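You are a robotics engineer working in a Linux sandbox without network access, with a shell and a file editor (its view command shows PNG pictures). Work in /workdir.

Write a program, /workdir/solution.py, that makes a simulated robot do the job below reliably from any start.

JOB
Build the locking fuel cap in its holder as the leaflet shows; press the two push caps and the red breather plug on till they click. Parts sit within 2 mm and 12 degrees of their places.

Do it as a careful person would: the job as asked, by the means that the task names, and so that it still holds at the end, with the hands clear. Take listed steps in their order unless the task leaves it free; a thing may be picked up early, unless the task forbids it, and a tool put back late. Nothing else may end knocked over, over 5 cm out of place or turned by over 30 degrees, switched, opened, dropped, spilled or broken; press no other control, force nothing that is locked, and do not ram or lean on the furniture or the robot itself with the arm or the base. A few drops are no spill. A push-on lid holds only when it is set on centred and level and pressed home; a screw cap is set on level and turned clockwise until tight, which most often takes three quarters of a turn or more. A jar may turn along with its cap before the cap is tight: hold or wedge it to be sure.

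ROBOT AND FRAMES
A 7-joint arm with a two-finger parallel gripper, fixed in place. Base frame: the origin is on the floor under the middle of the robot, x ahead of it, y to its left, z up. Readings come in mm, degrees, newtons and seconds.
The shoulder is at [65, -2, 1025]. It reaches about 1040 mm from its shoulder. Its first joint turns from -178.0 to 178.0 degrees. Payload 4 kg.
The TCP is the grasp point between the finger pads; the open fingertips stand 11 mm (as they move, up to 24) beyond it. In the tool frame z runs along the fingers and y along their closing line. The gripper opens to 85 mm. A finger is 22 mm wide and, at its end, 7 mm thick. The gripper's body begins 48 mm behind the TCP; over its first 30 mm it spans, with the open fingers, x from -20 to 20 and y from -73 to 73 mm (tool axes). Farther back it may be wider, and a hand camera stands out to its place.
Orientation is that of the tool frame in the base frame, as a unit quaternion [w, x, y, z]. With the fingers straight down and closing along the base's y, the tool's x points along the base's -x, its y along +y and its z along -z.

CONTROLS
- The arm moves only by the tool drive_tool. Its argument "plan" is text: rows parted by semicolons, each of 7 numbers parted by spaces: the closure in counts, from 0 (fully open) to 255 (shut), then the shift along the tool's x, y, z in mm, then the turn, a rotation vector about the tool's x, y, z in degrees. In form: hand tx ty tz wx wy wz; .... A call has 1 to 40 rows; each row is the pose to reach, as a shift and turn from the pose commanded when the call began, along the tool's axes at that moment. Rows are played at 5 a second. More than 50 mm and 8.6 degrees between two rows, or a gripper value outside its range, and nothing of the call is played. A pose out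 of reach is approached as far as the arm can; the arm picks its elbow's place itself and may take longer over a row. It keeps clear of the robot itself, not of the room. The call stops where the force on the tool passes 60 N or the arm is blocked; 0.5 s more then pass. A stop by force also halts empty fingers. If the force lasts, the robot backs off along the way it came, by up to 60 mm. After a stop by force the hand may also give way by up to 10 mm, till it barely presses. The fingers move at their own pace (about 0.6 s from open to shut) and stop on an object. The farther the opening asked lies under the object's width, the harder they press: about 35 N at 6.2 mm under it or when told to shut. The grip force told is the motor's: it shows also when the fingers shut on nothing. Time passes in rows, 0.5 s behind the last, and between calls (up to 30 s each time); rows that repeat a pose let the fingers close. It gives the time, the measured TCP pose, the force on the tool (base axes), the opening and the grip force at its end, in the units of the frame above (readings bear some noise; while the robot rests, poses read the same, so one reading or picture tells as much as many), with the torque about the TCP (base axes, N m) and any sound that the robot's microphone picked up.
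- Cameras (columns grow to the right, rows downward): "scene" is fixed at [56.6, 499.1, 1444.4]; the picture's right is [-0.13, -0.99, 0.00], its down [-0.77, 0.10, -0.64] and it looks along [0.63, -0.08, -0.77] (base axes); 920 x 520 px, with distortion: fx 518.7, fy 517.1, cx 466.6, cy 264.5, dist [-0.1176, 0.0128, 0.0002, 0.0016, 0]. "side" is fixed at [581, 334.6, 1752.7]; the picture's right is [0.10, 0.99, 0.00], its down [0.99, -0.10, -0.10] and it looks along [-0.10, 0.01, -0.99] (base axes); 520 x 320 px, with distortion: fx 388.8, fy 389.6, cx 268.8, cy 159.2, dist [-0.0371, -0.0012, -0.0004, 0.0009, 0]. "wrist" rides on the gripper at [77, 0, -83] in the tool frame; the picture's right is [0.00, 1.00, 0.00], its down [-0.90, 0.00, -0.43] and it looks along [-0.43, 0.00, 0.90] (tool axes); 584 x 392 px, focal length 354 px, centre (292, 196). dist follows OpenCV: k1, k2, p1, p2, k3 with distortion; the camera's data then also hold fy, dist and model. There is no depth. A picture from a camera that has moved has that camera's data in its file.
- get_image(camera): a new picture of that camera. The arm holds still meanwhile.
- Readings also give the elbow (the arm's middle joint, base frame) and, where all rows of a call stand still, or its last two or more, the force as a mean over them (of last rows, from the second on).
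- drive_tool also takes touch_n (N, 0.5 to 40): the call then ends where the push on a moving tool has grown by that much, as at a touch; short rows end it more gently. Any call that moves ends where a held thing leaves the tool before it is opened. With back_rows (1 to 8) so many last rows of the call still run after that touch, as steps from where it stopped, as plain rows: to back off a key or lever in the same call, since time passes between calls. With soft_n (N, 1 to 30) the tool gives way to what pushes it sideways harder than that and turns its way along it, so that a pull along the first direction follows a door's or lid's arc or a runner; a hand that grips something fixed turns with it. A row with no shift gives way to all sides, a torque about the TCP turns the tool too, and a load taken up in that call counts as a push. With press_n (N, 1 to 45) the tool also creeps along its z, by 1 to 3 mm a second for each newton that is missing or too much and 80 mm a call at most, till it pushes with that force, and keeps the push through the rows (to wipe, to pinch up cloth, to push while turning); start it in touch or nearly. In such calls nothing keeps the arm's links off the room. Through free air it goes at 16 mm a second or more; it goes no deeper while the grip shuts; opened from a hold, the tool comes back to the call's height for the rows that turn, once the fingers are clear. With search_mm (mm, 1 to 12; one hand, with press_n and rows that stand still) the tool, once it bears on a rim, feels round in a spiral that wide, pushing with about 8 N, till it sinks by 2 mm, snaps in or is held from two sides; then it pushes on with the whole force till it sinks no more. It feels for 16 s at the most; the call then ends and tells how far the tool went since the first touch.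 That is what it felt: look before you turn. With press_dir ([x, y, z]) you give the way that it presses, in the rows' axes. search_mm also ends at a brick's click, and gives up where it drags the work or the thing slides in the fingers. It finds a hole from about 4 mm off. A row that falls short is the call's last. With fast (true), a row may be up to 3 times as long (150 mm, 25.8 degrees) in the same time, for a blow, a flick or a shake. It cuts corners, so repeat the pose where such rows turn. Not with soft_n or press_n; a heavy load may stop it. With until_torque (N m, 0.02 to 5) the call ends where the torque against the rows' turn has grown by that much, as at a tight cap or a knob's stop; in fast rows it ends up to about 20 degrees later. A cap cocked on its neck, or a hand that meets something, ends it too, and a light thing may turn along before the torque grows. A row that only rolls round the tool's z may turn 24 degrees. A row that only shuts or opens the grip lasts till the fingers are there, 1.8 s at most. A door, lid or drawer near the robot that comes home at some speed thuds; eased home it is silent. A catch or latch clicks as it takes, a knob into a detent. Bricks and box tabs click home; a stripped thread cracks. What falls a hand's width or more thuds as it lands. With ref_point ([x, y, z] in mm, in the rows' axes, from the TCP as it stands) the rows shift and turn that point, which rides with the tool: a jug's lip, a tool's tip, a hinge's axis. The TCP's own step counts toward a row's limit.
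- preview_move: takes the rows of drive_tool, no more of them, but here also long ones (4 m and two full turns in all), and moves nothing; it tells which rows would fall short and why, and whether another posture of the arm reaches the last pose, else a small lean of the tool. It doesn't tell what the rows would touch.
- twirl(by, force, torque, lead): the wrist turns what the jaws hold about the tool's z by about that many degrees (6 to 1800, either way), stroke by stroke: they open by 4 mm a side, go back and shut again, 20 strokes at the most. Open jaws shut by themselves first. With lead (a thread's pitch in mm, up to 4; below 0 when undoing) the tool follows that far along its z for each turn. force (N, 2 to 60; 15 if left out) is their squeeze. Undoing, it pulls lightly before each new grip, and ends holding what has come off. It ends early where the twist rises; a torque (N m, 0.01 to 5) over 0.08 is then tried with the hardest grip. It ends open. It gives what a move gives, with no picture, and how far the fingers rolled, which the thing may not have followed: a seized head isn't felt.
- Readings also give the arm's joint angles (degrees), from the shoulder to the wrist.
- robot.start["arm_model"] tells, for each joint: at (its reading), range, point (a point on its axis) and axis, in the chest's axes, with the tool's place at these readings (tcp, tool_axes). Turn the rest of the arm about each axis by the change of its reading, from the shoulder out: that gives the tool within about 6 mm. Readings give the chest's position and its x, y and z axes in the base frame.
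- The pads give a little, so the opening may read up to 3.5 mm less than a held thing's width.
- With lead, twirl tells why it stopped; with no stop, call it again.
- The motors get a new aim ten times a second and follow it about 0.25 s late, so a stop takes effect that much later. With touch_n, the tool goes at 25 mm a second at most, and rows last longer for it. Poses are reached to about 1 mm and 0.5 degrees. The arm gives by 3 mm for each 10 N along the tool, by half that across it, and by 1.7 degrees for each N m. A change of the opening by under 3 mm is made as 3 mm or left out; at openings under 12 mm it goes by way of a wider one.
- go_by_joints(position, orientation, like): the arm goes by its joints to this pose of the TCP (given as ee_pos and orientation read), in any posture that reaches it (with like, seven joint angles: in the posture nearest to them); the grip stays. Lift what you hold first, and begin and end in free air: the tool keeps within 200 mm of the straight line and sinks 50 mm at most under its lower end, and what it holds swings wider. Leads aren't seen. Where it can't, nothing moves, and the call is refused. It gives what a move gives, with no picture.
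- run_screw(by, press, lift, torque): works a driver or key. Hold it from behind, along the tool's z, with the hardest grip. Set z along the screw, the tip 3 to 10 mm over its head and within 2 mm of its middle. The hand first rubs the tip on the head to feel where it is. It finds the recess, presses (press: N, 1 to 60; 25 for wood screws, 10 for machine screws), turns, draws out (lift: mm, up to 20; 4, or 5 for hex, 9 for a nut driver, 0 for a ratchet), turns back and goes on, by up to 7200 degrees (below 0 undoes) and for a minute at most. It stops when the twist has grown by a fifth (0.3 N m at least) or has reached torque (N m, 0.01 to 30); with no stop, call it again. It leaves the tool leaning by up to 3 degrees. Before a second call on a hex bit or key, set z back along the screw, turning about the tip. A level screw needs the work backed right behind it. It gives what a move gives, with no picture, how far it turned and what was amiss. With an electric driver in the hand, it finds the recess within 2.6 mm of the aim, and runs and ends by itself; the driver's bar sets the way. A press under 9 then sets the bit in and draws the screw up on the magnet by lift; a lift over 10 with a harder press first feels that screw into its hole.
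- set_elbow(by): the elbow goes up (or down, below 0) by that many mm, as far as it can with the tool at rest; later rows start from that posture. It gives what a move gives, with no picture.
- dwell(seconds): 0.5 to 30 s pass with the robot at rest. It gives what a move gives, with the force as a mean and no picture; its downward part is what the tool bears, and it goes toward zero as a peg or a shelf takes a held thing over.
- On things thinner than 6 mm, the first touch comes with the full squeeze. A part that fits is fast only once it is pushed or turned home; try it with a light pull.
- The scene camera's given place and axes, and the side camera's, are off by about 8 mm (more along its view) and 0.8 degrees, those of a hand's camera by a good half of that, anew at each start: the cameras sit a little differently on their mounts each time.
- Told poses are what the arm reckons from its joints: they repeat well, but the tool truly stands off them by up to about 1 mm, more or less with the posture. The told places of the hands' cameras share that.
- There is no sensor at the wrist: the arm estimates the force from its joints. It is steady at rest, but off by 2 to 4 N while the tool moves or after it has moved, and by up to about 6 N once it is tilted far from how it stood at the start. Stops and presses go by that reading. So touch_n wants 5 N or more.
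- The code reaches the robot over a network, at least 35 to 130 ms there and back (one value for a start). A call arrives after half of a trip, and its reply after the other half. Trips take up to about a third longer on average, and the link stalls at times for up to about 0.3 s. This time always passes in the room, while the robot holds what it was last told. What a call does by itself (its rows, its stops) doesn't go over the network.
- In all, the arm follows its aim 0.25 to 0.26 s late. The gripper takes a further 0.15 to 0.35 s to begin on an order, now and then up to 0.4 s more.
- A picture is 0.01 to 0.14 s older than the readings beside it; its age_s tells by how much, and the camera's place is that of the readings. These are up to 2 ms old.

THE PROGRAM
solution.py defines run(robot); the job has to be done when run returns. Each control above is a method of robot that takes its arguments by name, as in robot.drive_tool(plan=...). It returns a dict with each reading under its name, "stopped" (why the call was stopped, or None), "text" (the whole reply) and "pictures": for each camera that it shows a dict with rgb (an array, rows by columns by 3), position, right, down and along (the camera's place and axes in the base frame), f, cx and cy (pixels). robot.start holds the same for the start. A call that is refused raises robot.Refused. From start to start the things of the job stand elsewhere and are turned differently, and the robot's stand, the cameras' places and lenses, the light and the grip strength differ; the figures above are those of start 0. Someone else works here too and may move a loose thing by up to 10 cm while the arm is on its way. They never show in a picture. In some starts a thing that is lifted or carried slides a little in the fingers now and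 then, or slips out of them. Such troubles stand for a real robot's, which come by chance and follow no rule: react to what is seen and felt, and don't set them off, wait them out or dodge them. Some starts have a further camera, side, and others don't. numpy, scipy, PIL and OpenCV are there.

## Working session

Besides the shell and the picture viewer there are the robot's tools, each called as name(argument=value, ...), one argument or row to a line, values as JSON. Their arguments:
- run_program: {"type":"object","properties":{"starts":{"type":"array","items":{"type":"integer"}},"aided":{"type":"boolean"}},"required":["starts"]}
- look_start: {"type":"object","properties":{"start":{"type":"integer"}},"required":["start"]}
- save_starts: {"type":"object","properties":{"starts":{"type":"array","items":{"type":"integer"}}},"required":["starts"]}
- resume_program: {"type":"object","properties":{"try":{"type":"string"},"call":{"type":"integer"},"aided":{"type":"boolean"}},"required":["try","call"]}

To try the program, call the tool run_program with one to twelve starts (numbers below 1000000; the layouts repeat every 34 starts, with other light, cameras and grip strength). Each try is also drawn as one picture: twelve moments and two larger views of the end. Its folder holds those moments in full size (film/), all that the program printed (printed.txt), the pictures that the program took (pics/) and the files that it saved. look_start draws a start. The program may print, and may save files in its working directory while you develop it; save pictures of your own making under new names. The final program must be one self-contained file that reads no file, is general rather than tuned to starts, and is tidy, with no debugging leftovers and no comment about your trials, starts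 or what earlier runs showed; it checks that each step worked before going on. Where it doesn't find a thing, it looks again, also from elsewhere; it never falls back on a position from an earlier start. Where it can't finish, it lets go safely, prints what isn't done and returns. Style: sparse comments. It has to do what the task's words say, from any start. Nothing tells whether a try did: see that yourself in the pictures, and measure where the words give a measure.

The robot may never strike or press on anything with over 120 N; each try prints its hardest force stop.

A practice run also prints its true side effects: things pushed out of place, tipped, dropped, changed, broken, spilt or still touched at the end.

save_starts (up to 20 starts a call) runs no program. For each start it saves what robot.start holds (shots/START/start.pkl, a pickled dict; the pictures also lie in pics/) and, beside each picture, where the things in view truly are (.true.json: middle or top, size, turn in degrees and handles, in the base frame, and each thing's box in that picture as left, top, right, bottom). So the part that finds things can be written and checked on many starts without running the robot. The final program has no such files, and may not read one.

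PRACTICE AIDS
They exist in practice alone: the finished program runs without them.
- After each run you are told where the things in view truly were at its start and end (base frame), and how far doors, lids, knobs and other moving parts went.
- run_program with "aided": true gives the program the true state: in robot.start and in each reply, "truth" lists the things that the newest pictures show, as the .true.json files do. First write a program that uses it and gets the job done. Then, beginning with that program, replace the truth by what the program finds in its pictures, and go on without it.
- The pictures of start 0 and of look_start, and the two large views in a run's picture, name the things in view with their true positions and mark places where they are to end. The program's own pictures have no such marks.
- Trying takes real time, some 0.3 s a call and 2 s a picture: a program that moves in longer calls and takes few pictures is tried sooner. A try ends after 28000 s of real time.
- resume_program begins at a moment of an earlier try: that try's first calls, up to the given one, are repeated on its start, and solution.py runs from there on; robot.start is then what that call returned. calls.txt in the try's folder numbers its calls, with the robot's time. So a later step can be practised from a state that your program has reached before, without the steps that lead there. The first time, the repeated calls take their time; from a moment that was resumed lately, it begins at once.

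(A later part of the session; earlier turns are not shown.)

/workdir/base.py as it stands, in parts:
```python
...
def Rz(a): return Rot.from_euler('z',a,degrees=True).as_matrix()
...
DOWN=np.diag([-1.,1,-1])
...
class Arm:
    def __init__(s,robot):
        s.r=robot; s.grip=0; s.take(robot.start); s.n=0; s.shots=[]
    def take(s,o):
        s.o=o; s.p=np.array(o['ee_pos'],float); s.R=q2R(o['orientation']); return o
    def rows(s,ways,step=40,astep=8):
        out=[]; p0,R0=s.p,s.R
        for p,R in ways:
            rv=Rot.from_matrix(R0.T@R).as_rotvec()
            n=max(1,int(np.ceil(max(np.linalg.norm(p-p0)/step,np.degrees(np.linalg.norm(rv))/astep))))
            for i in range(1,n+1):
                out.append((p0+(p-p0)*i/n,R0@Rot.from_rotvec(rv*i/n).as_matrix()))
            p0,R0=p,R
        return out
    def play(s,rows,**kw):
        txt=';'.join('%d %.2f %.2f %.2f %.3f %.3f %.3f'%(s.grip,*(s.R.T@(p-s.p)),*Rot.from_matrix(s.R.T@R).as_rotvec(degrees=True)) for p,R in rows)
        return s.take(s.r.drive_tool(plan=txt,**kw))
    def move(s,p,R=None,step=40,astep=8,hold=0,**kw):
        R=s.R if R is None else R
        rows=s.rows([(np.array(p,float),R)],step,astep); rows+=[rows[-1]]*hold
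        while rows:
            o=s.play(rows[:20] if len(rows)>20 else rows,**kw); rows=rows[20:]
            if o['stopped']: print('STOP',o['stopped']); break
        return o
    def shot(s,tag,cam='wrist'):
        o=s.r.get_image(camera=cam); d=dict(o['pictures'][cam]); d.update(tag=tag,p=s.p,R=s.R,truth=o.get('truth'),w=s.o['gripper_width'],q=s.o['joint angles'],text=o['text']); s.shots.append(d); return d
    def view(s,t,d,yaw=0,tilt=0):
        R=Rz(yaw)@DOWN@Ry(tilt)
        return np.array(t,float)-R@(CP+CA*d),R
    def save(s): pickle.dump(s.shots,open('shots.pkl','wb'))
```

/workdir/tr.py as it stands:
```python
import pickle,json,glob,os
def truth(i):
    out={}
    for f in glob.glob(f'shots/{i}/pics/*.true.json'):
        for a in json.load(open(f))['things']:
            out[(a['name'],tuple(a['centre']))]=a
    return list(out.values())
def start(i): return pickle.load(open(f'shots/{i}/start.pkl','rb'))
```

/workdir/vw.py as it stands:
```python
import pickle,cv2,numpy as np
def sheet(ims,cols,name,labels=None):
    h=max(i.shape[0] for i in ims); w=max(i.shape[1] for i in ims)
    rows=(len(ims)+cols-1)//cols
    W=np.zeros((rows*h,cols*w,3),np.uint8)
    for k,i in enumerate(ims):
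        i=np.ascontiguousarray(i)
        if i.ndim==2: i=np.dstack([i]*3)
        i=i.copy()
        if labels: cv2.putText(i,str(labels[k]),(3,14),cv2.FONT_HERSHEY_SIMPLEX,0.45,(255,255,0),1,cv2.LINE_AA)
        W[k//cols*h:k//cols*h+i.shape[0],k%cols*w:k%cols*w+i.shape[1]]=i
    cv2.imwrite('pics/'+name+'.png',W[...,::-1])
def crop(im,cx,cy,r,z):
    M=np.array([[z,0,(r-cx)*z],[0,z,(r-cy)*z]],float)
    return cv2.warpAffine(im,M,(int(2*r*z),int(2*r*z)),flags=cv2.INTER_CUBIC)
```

View /workdir/pics/a.png

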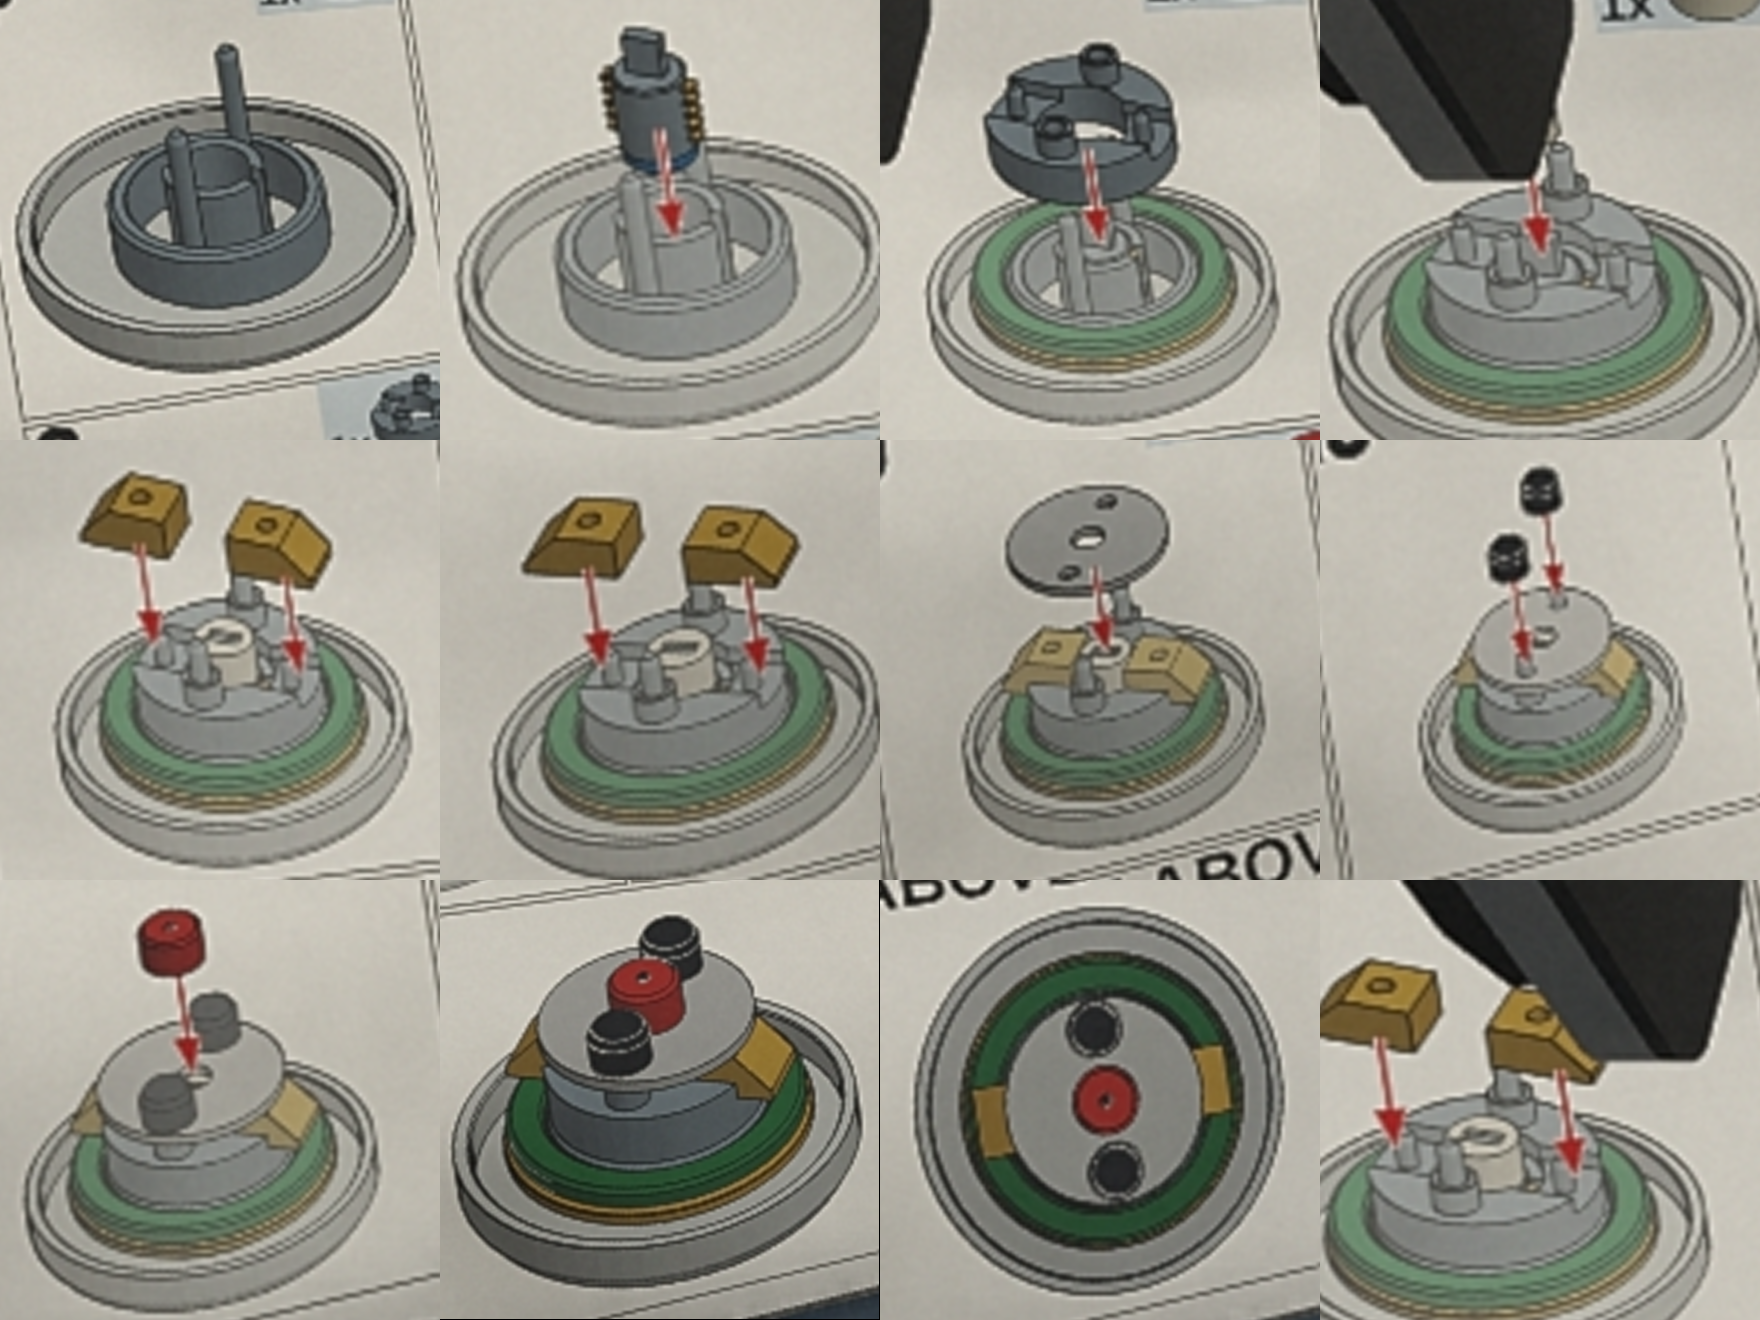

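```bash
cd /workdir; cat > meas.py <<'E'
import numpy as np,pickle,cv2
from scipy.spatial.transform import Rotation as Rot
from scipy.optimize import least_squares
from scipy.ndimage import map_coordinates, gaussian_filter
from vw import *
def cam(s,d):
    R=np.array([s['right'],s['down'],s['along']]).T
    u,_,v=np.linalg.svd(R); R=u@v
    return np.array(s['position'])+R@d[:3], R@Rot.from_rotvec(np.radians(d[3:6])).as_matrix()
def proj(c,P):
    q=(np.asarray(P,float)-c[0])@c[1]; return q[...,:2]/q[...,2:]*354.2+[291.5,195.5]
def tri(cs,uv):
    A=np.zeros((3,3));b=np.zeros(3)
    for c,p in zip(cs,uv):
        d=c[1]@np.array([(p[0]-291.5)/354.2,(p[1]-195.5)/354.2,1]); d/=np.linalg.norm(d)
        M=np.eye(3)-np.outer(d,d); A+=M; b+=M@c[0]
    return np.linalg.solve(A,b)
def back(c,p,z):
    d=c[1]@np.array([(p[0]-291.5)/354.2,(p[1]-195.5)/354.2,1]); return c[0]+d*(z-c[0][2])/d[2]
E
cat > m1.py <<'E'
from meas import *
S=pickle.load(open('runs/004_start0/shots.pkl','rb'))[1:10]
pts={0:[(69,90),(369,23),(469,466),(197,303),(358,268)],1:[(555,32),(962,382),(688,434),(706,341),(865,310)],2:[(1456,320),(1209,364),(1365,343)],
3:[(224,951),(6,781)],4:[(734,872),(731,823),(838,888)],5:[(1025,597),(1085,879),(1506,848),(1294,894),(1283,756)],6:[(72,1329),(490,1305),(269,1312),(279,1412)],7:[(555,1305),(806,1377),(703,1344),(845,1382)],8:[(1043,1426),(1214,1259),(1365,1331)]}
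obs=[]
for k,l in pts.items():
    for x,y in l: obs.append((k,np.array([(x-(k%3)*506)/2.2+177,(y-(k//3)*506)/2.2+81])))
R=Rot.from_euler('z',-45,degrees=True).as_matrix()
G=np.array([[557,359,0]])+np.array([[45,45,750],[45,-45,750],[-45,45,750],[-45,-45,750],[0,14,794],[0,-14,794]])@R.T
d=np.zeros(6)
ids=[int(np.argmin(np.linalg.norm(proj(cam(S[k],d),G)-p,axis=1))) for k,p in obs]; print(ids)
def res(x): return np.concatenate([proj(cam(S[k],x[:6]),x[6:].reshape(-1,3)[i])-p for (k,p),i in zip(obs,ids)])
r=least_squares(res,np.r_[d,G.ravel()],loss='soft_l1'); print(r.x[:6].round(2),res(r.x).std()); G=r.x[6:].reshape(-1,3); print(G.round(2)); print(((G-[*G[:4,:2].mean(0),0])@R).round(2),G[:4].mean(0))
print(res(r.x).reshape(-1,2).round(1).T)
E
python3 m1.py
```

```text
[3, 2, 0, 5, 4, 3, 0, 1, 5, 4, 0, 5, 4, 0, 1, 0, 0, 4, 2, 3, 1, 5, 4, 3, 1, 4, 5, 2, 5, 4, 3, 2, 4, 5]
[-4.39 -5.67 17.33 -0.04  0.11 -0.48] 3.9686833627368494
[[616.85 347.79 751.14]
 [568.79 299.81 751.74]
 [545.79 418.13 751.78]
 [497.72 370.08 751.95]
 [566.9  368.81 792.93]
 [547.58 349.21 792.68]]
[[ 5.0010e+01  3.4230e+01  7.5114e+02]
 [ 4.9950e+01 -3.3680e+01  7.5174e+02]
 [-4.9980e+01  3.3710e+01  7.5178e+02]
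 [-4.9990e+01 -3.4250e+01  7.5195e+02]
 [-1.7000e-01  1.3770e+01  7.9293e+02]
 [ 3.0000e-02 -1.3760e+01  7.9268e+02]] [557.28815042 358.95473236 751.65341961]
[[ -0.    0.6   0.    0.3  -0.2  -0.2   0.    0.5   0.2   0.    0.1   0.2
    0.   -0.2  -0.2  -0.8   0.6  -1.1  -0.5  -0.1   0.6   0.4  -0.1   0.5
   -0.1  -0.2  -0.1   0.5  18.6   0.4 -16.7  -0.4  -0.5  -0.6]
 [ -0.1   0.7  -0.3   0.4  -0.2  -0.1   0.3  -0.9  -0.7  -0.3  -0.2  -1.1
   -0.5  -0.1  -0.2  -1.6  20.7   1.5   0.3   0.4  -0.2   0.3  -0.2   0.8
    0.7   0.4  -0.   -0.3   2.6  -0.4  -2.1   0.3   0.   -0.3]]
```

```bash
cd /workdir; cat > m1b.py <<'E'
exec(open('m1.py').read().split('d=np.zeros(6)')[0].replace('45,45,750],[45,-45,750],[-45,45,750],[-45,-45,750','50,34,752],[50,-34,752],[-50,34,752],[-50,-34,752'))
d=np.array([-4.4,-5.7,17,0,0.1,-0.5])
ids=[int(np.argmin(np.linalg.norm(proj(cam(S[k],d),G)-p,axis=1))) for k,p in obs]; print(ids)
for ff in (0,1):
    def res(x): return np.concatenate([(proj(cam(S[k],x[:6]),x[7:].reshape(-1,3)[i])-[291.5,195.5])*(1+ff*x[6])+[291.5,195.5]-p for (k,p),i in zip(obs,ids)])
    r=least_squares(res,np.r_[d,0,G.ravel()],loss='cauchy'); print(r.x[:7].round(3),res(r.x).std()); g=r.x[7:].reshape(-1,3); print(((g-[*g[:4,:2].mean(0),0])@R).round(2),g[:4].mean(0))
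    print(res(r.x).reshape(-1,2).round(1).T)
E
sed -i '1i import numpy as _n; _n.set_printoptions(suppress=True,linewidth=200,precision=3)' meas.py; python3 m1b.py
```

```text
[3, 2, 0, 5, 4, 3, 0, 1, 5, 4, 0, 5, 4, 0, 1, 0, 5, 4, 2, 3, 1, 5, 4, 3, 1, 4, 5, 2, 3, 4, 5, 2, 4, 5]
[-4.5   -5.874 19.076 -0.141  0.199 -0.259 33.804] 0.5115883076754455
[[ 49.16  33.63 752.26]
 [ 49.32 -33.46 752.19]
 [-49.11  33.36 752.13]
 [-49.38 -33.53 752.18]
 [ -0.06  13.56 792.76]
 [ -0.04 -13.57 792.77]] [557.297 359.028 752.191]
[[ 0.2  0.3  0.2  0.4 -0.2  0.1  0.   0.3  0.4  0.1 -0.   0.4  0.1  0.1 -0.6 -0.7 -1.7 -1.1 -0.6 -0.3  0.4  0.3 -0.   0.2 -0.4  0.  -0.2  0.2  0.4  0.4  0.6 -0.3 -0.5 -0.8]
 [-0.1  0.7 -0.9  0.3 -0.1 -0.1  0.3 -0.8 -0.4 -0.2  0.1 -0.5 -0.4  0.3  0.1 -0.9 -0.6  1.5  0.4 -0.1 -0.4  0.6 -0.1  0.5  0.6  0.5  0.5 -0.3 -0.3 -0.3  0.9  0.1  0.1 -0.2]]
[-4.45  -5.969 17.356 -0.18   0.18  -0.215  0.013] 0.5106514965982573
[[ 49.    33.44 752.38]
 [ 49.11 -33.33 752.32]
 [-48.9   33.29 752.16]
 [-49.21 -33.4  752.17]
 [ -0.01  13.58 792.76]
 [ -0.01 -13.53 792.77]] [557.248 359.042 752.26 ]
[[ 0.2  0.4  0.1  0.4 -0.2  0.1  0.   0.3  0.4  0.1  0.   0.4  0.1  0.1 -0.5 -0.7 -1.7 -1.1 -0.5 -0.3  0.4  0.3 -0.   0.1 -0.4  0.  -0.2  0.1  0.5  0.4  0.6 -0.3 -0.5 -0.9]
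 [-0.1  0.6 -1.   0.3 -0.1 -0.   0.3 -0.8 -0.4 -0.2  0.1 -0.5 -0.4  0.3  0.1 -0.8 -0.6  1.6  0.5 -0.1 -0.4  0.6 -0.1  0.4  0.6  0.5  0.5 -0.4 -0.3 -0.3  0.9  0.2  0.  -0.2]]
```

```bash
cd /workdir; python3 -c "
from tr import *
from vw import *
I=[1,2,3,4,5,6,7,8,13,17,22,34]
sheet([start(i)['pictures']['wrist']['rgb'] for i in I],3,'a',I)
"
```

```text
(no output)
```

View /workdir/pics/a.png

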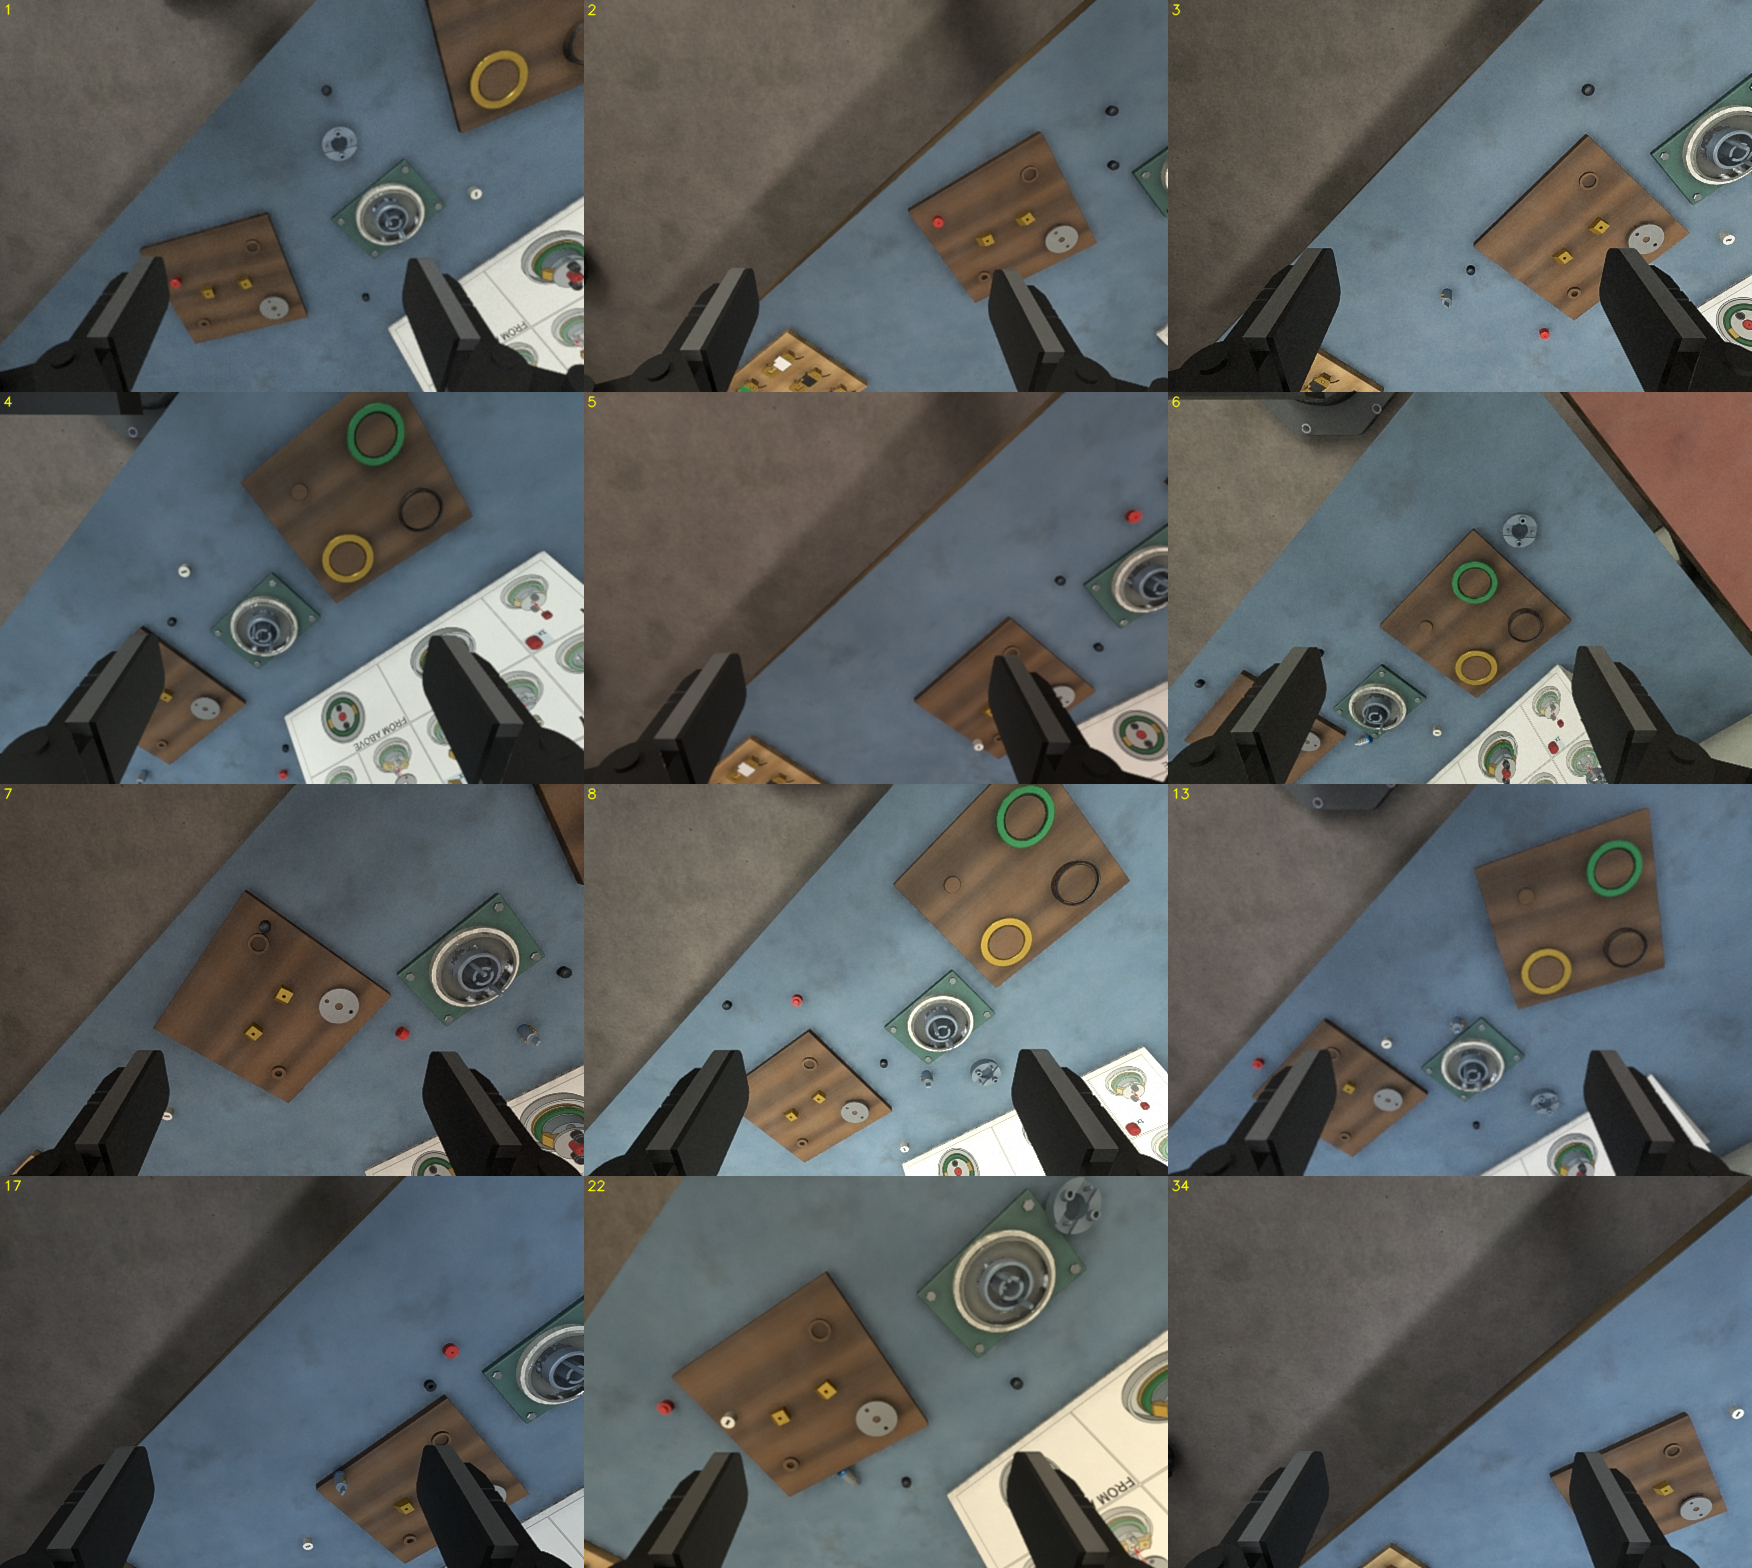

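```bash
cd /workdir; cat >> meas.py <<'E'
def prof(s,uv,n,offs):
    q=uv[:,None,:]+n[:,None,:]*offs[None,:,None]
    if 'f32' not in s: s['f32']=cv2.GaussianBlur(np.sqrt(s['rgb'].astype(np.float32)+4)*16,(0,0),0.6)
    return cv2.remap(s['f32'],q[...,0].astype(np.float32),q[...,1].astype(np.float32),cv2.INTER_CUBIC)
def normals(c,P,T):
    uv=proj(c,P); t=proj(c,P+T*0.1)-uv; t/=np.linalg.norm(t,axis=1,keepdims=True); return uv,np.c_[-t[:,1],t[:,0]]
def circ(x,y,z,r,n=90,a0=0,a1=360):
    a=np.radians(np.linspace(a0,a1,n,endpoint=False)); return np.c_[x+r*np.cos(a),y+r*np.sin(a),np.full(n,z)],np.c_[-np.sin(a),np.cos(a),0*a]
def seg(a,b,n=12):
    a=np.array(a,float);b=np.array(b,float); t=np.linspace(.12,.88,n)[:,None]; return a+(b-a)*t,np.tile((b-a)/np.linalg.norm(b-a),(n,1))
def cat(l): return np.vstack([a for a,b in l]),np.vstack([b for a,b in l])
def place(PT,x,y,z,yaw):
    R=Rot.from_euler('z',yaw,degrees=True).as_matrix(); return PT[0]@R.T+[x,y,z],PT[1]@R.T
def match(s,uv,n,sig):
    offs=np.arange(-int(2*sig*4+6),int(2*sig*4+6)+1)*.25
    p=prof(s,uv,n,offs); g=np.linalg.norm(p[:,4:]-p[:,:-4],axis=2); o=offs[2:-2]
    pk=np.zeros_like(g,bool); pk[:,1:-1]=(g[:,1:-1]>=g[:,2:])&(g[:,1:-1]>g[:,:-2])
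    k=np.clip(np.argmax(np.sqrt(g)*pk*np.exp(-.5*(o/sig)**2),1),1,len(o)-2); i=np.arange(len(k))
    a,b,c=g[i,k-1],g[i,k],g[i,k+1]
    return o[k]+.25*np.clip(.5*(a-c)/np.minimum(a-2*b+c,-1e-6),-1,1),np.minimum(b/12,1)*pk[i,k]
def fit(S,fn,x,sigs=(3,2,1.5,1,1,.7,.7),prior=None):
    x=np.array(x,float); x0=x.copy()
    for sig in sigs:
        M=[]
        for k,s in enumerate(S):
            c,(P,T)=fn(x,k); uv,n=normals(c,P,T); o,w=match(s,uv,n,sig); M.append((uv+n*o[:,None],n,w))
        def res(x):
            out=[]
            for k,(q,n,w) in enumerate(M):
                c,(P,T)=fn(x,k); out.append(((proj(c,P)-q)*n).sum(1)*w)
            if prior is not None: out.append((x-x0)/prior)
            return np.concatenate(out)
        r=least_squares(res,x,loss='cauchy',f_scale=sig/3,max_nfev=15); x=r.x
    return x,np.median(np.abs(r.fun))
def rzmap(S,cs,x,y,rs,zs):
    M=np.zeros((len(zs),len(rs)))
    for s,c in zip(S,cs):
        for i,z in enumerate(zs):
            P,T=cat([circ(x,y,z,r,72) for r in rs]); uv,n=normals(c,P,T)
            p=prof(s,uv,n,np.array([-.5,.5])); M[i]+=np.sqrt(np.linalg.norm(p[:,1]-p[:,0],axis=1)).reshape(len(rs),-1).mean(1)
    return M/len(S)
def peaks(M,rs,zs,n=10):
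    from scipy.ndimage import maximum_filter
    ii=np.argwhere(M==maximum_filter(M,5)); return [(round(float(rs[j]),2),round(float(zs[i]),2),round(float(M[i,j]),2)) for i,j in sorted(ii,key=lambda a:-M[a[0],a[1]])[:n]]
def draw(s,c,PT,cx,cy,r,z):
    im=crop(s['rgb'],cx,cy,r,z).copy()
    for p in (proj(c,PT[0])-[cx-r,cy-r])*z: cv2.circle(im,(int(p[0]*16),int(p[1]*16)),12,(255,0,255),-1,cv2.LINE_AA,4)
    return im
E
cat > m2.py <<'E'
from meas import *
S=pickle.load(open('runs/004_start0/shots.pkl','rb'))[1:10]
d=np.array([-4.5,-5.87,19.07,-.14,.2,-.26])
rs=np.arange(1,48,.1); zs=np.arange(744,780,.25)
M=rzmap(S,[cam(s,d) for s in S],557.3,359.03,rs,zs); print(peaks(M,rs,zs,16))
cv2.imwrite('pics/a.png',cv2.resize(np.uint8(255*(M-M.min())/np.ptp(M))[::-1],None,fx=2,fy=5))
E
python3 m2.py
```

```text
Traceback (most recent call last):
  File "/workdir/m2.py", line 5, in <module>
    M=rzmap(S,[cam(s,d) for s in S],557.3,359.03,rs,zs); print(peaks(M,rs,zs,16))
  File "/workdir/meas.py", line 60, in rzmap
    p=prof(s,uv,n,np.array([-.5,.5])); M[i]+=np.sqrt(np.linalg.norm(p[:,1]-p[:,0],axis=1)).reshape(len(rs),-1).mean(1)
  File "/workdir/meas.py", line 24, in prof
    return cv2.remap(s['f32'],q[...,0].astype(np.float32),q[...,1].astype(np.float32),cv2.INTER_CUBIC)
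           ~~~~~~~~~^^^^^^^^^^^^^^^^^^^^^^^^^^^^^^^^^^^^^^^^^^^^^^^^^^^^^^^^^^^^^^^^^^^^^^^^^^^^^^^^^^
cv2.error: OpenCV(4.12.0) /io/opencv/modules/imgproc/src/imgwarp.cpp:1713: error: (-215:Assertion failed) dst.cols < SHRT_MAX && dst.rows < SHRT_MAX && src.cols < SHRT_MAX && src.rows < SHRT_MAX in function 'remap'
```

View /workdir/pics/a.png

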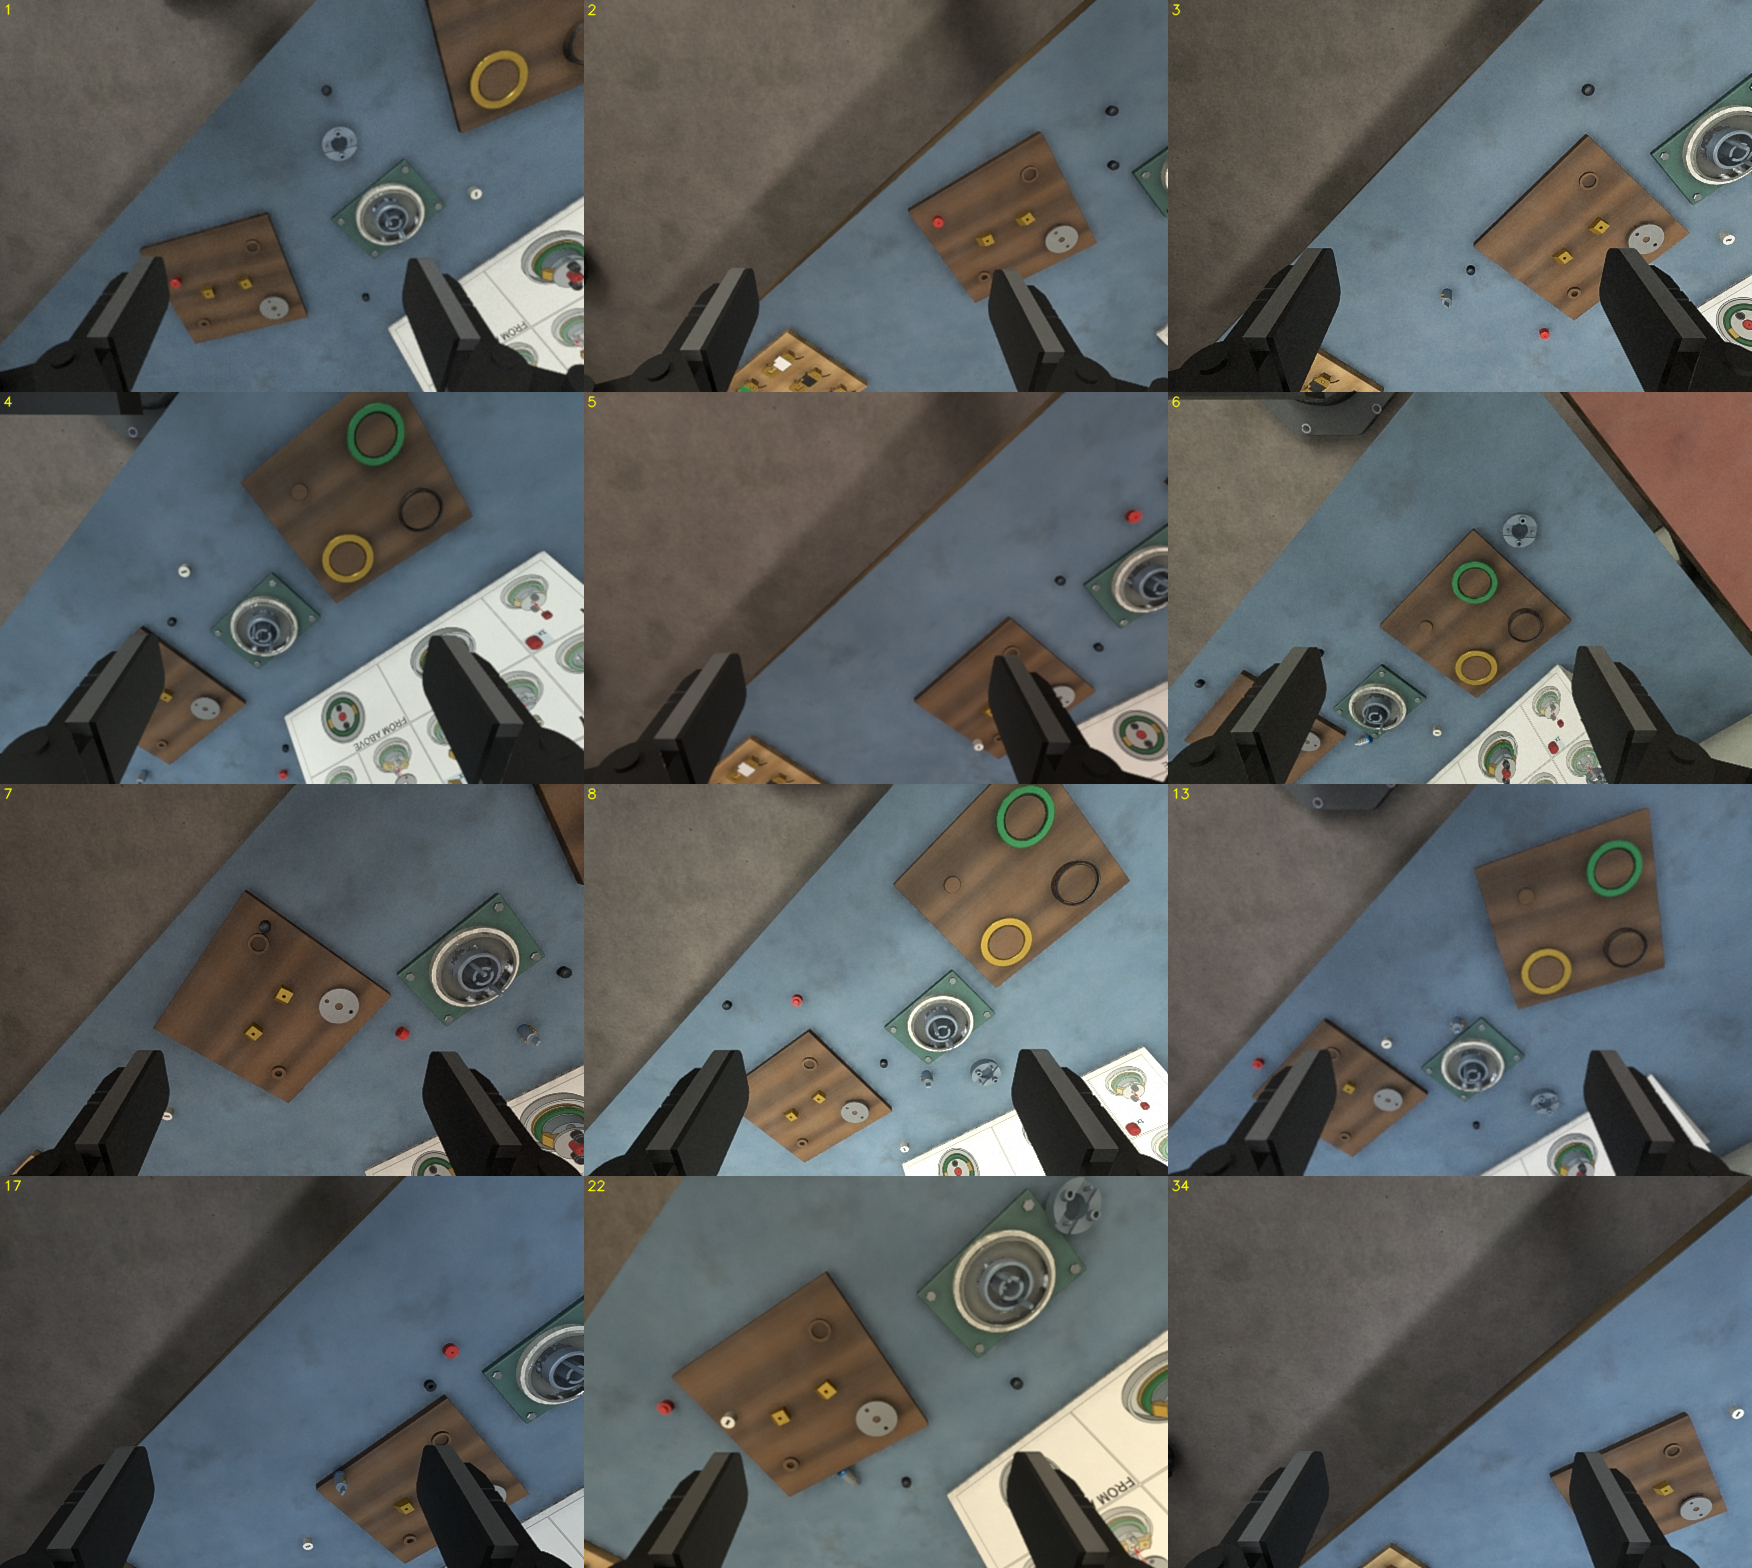

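```bash
cd /workdir; sed -i 's/circ(x,y,z,r,72)/circ(x,y,z,r,60)/' meas.py; python3 m2.py
```

```text
[(41.0, 758.0, 7.01), (16.8, 767.75, 6.88), (6.6, 774.0, 6.7), (33.7, 761.5, 6.14), (9.4, 774.0, 6.08), (37.3, 758.25, 5.83), (36.4, 762.0, 5.45), (19.0, 768.0, 4.98), (20.1, 766.75, 4.86), (34.4, 753.25, 4.64), (33.4, 755.75, 4.61), (35.3, 747.75, 4.56), (35.7, 748.25, 4.51), (32.2, 763.75, 4.48), (36.3, 750.0, 4.46), (36.1, 751.0, 4.45)]
```

```bash
cd /workdir; cat > m3.py <<'E'
from meas import *
S=pickle.load(open('runs/004_start0/shots.pkl','rb'))[1:10]
names='dx dy dz rx ry rz x y yaw ro ri zr c0 c1 zc t0 t1 zt py pz pr bx by bz br'.split()
x0=[-4.5,-5.87,19.07,-.14,.2,-.26,557.3,359.03,-45,44.2,41,758,16.8,19.3,768,6.6,9.4,774,13.56,792.8,1.4,49.2,33.5,752.2,3.4]
def geo(x):
    g=dict(zip(names,x))
    l=[circ(0,0,g['zr'],g['ro']),circ(0,0,g['zr'],g['ri']),circ(0,0,g['zc'],g['c0'],60),circ(0,0,g['zc'],g['c1'],60)]
    for a in (0,180): l+=[circ(0,0,g['zt'],g['t0'],14,a+25,a+160),circ(0,0,g['zt'],g['t1'],18,a+20,a+165)]
    for s in (1,-1):
        l.append(circ(0,s*g['py'],g['pz'],g['pr'],16))
        for t in (1,-1): l.append(circ(t*g['bx'],s*g['by'],g['bz'],g['br'],18))
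    return place(cat(l),g['x'],g['y'],0,g['yaw'])
x,e=fit(S,lambda x,k:(cam(S[k],x[:6]),geo(x)),x0,sigs=(2,1.5,1,1,.7,.7))
print({n:round(float(v),2) for n,v in zip(names,x)},e)
np.save('cal0.npy',x[:6])
cs=[]
for k,s in enumerate(S):
    def fn(y,_): 
        P,T=geo(x); return cam(s,x[:6]),(P+y,T)
    y,e=fit([s],fn,[0,0,0.],sigs=(1.5,1,.7)); print(s['tag'],y,round(e,2)); c=cam(s,x[:6]); cs.append((c[0]-y,c[1]))
sheet([draw(S[k],cs[k],geo(x),292,196,115,3) for k in (0,2)],2,'a')
rs=np.arange(1,48,.1); zs=np.arange(744,780,.25)
M=rzmap(S,cs,x[6],x[7],rs,zs); print(peaks(M,rs,zs,20))
pickle.dump(cs,open('cs0.pkl','wb'))
E
python3 m3.py
```

```text
{'dx': -4.28, 'dy': -5.35, 'dz': 25.55, 'rx': -0.04, 'ry': 0.22, 'rz': -0.32, 'x': 557.28, 'y': 359.1, 'yaw': -44.91, 'ro': 42.34, 'ri': 39.17, 'zr': 758.93, 'c0': 16.02, 'c1': 18.15, 'zc': 768.29, 't0': 6.33, 't1': 8.98, 'zt': 774.26, 'py': 12.95, 'pz': 792.4, 'pr': 1.17, 'bx': 47.23, 'by': 32.08, 'bz': 753.61, 'br': 3.88} 0.22547769491499448
shell -58 25 [-0.011 -0.072  0.052] 0.13
shell -58 0 [-0.194 -0.023  0.019] 0.16
shell -58 -20 [-0.083  0.058  0.212] 0.18
shell 0 0 [ 0.017  0.073 -0.057] 0.17
shell 0 -20 [-0.196  0.118  0.349] 0.16
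shell -140 0 [-0.037  0.006 -0.099] 0.15
shell -140 -20 [ 0.126  0.029 -0.218] 0.17
shell -200 -20 [-0.11   0.098 -0.113] 0.17
shell -200 25 [-0.032 -0.37  -0.364] 0.18
[(39.2, 759.0, 7.31), (16.0, 768.25, 7.17), (6.3, 774.25, 7.01), (9.0, 774.25, 6.29), (32.2, 762.25, 6.25), (35.6, 759.25, 5.97), (34.7, 762.75, 5.53), (18.2, 768.5, 5.14), (19.2, 767.25, 5.04), (32.1, 756.25, 4.83), (32.7, 754.0, 4.75), (33.6, 749.0, 4.65), (34.5, 752.25, 4.52), (34.8, 751.25, 4.51), (30.7, 764.5, 4.49), (33.3, 755.0, 4.45), (8.5, 776.5, 4.43), (33.1, 751.25, 4.3), (31.1, 767.75, 4.13), (15.1, 764.5, 4.13)]
```

View /workdir/pics/a.png

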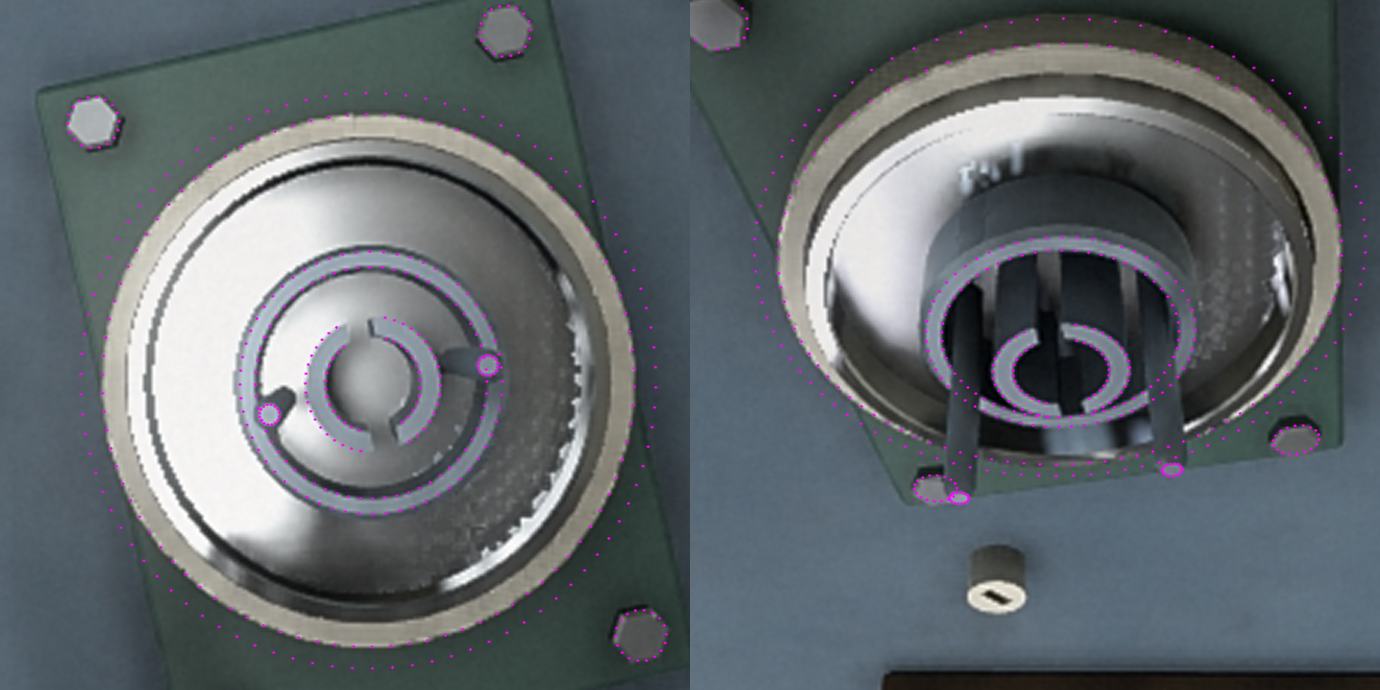

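```bash
cd /workdir; python3 - <<'E'
s=open('base.py').read()
s=s.replace("s.take(robot.start); s.n=0","s.take(robot.start); s.cp,s.cR=s.p,s.R; s.n=0")
s=s.replace("out=[]; p0,R0=s.p,s.R","out=[]; p0,R0=s.cp,s.cR")
s=s.replace("*(s.R.T@(p-s.p)),*Rot.from_matrix(s.R.T@R)","*(s.cR.T@(p-s.cp)),*Rot.from_matrix(s.cR.T@R)")
s=s.replace("        return s.take(s.r.drive_tool(plan=txt,**kw))","        o=s.take(s.r.drive_tool(plan=txt,**kw)); s.cp,s.cR=(s.p,s.R) if o['stopped'] else rows[-1]\n        return o")
s=s.replace("R=s.R if R is None","R=s.cR if R is None")
s+='''    def err(s): return np.round(s.p-s.cp,2).tolist(),np.round(Rot.from_matrix(s.R@s.cR.T).as_rotvec(degrees=True),2).tolist()
'''
open('base.py','w').write(s)
E
cat > e2.py <<'E'
def run(robot):
    a=Arm(robot)
    T={}
    for t in robot.start['truth']: T.setdefault(t['name'],[]).append(t)
    o=a.move([450,330,1000],Rz(-58)@DOWN); print(a.err())
    sh=np.array([557,359,770.])
    for d,yaw,tilt,off in [(330,-58,25,(0,0)),(250,-58,10,(60,0)),(250,-100,0,(-30,60)),(180,-150,0,(0,0)),(170,-150,25,(0,0)),(280,-190,10,(30,-70)),(175,-100,-25,(0,0)),(175,-58,0,(30,-40)),(175,-58,0,(-30,40)),(200,0,0,(0,0)),(165,-20,-35,(0,0))]:
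        p,R=a.view(sh+[*off,0],d,yaw,tilt); o=a.move(p,R,hold=1); print(a.err())
        a.shot('shell')
    a.move([480,250,860],Rz(-58)@DOWN); print(a.err())
    for i in range(2): a.move(a.cp); print('hold',a.err())
    for d in [(.3,0,0),(.3,0,0),(0,-.5,0),(0,0,-1),(-2,0,0),(0,0,-10),(0,0,-10),(5,5,0),(0,0,20),(0,0,0)]:
        a.move(a.cp+d); print(d,a.err(),a.o['time_s'],a.o['force'])
    a.move([440,250,800])
    for g in (0,40,80,120,160,190,215,235,255,230,200,100,0):
        a.grip=g; a.move(a.cp,hold=3); print(g,a.o['gripper_width'],a.o['finger_force'],a.o['time_s']); a.shot('fing %d'%g)
    for n in ['fuel cap barrel','latch body','drive cam','brass latch','latch cover','push cap','breather plug','seal spring','seal plate','rubber gasket']:
        c=np.array(T[n][0]['centre'])
        a.move([a.p[0],a.p[1],870])
        for k,(yaw,tilt,d) in enumerate([(-58,25.5,165),(-58,0,165),(-105,-15,160),(-58,-40,160),(-10,-40,160)]):
            p,R=a.view(c,d,yaw,tilt)
            if k==0: a.move([p[0],p[1],870],R)
            o=a.move(p,R,hold=1)
            a.shot(n)
    print(a.err())
    a.move([450,330,1000],Rz(-58)@DOWN); print(a.err())
    a.save()
E
cat base.py e2.py > solution.py
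```

```text
(no output)
```

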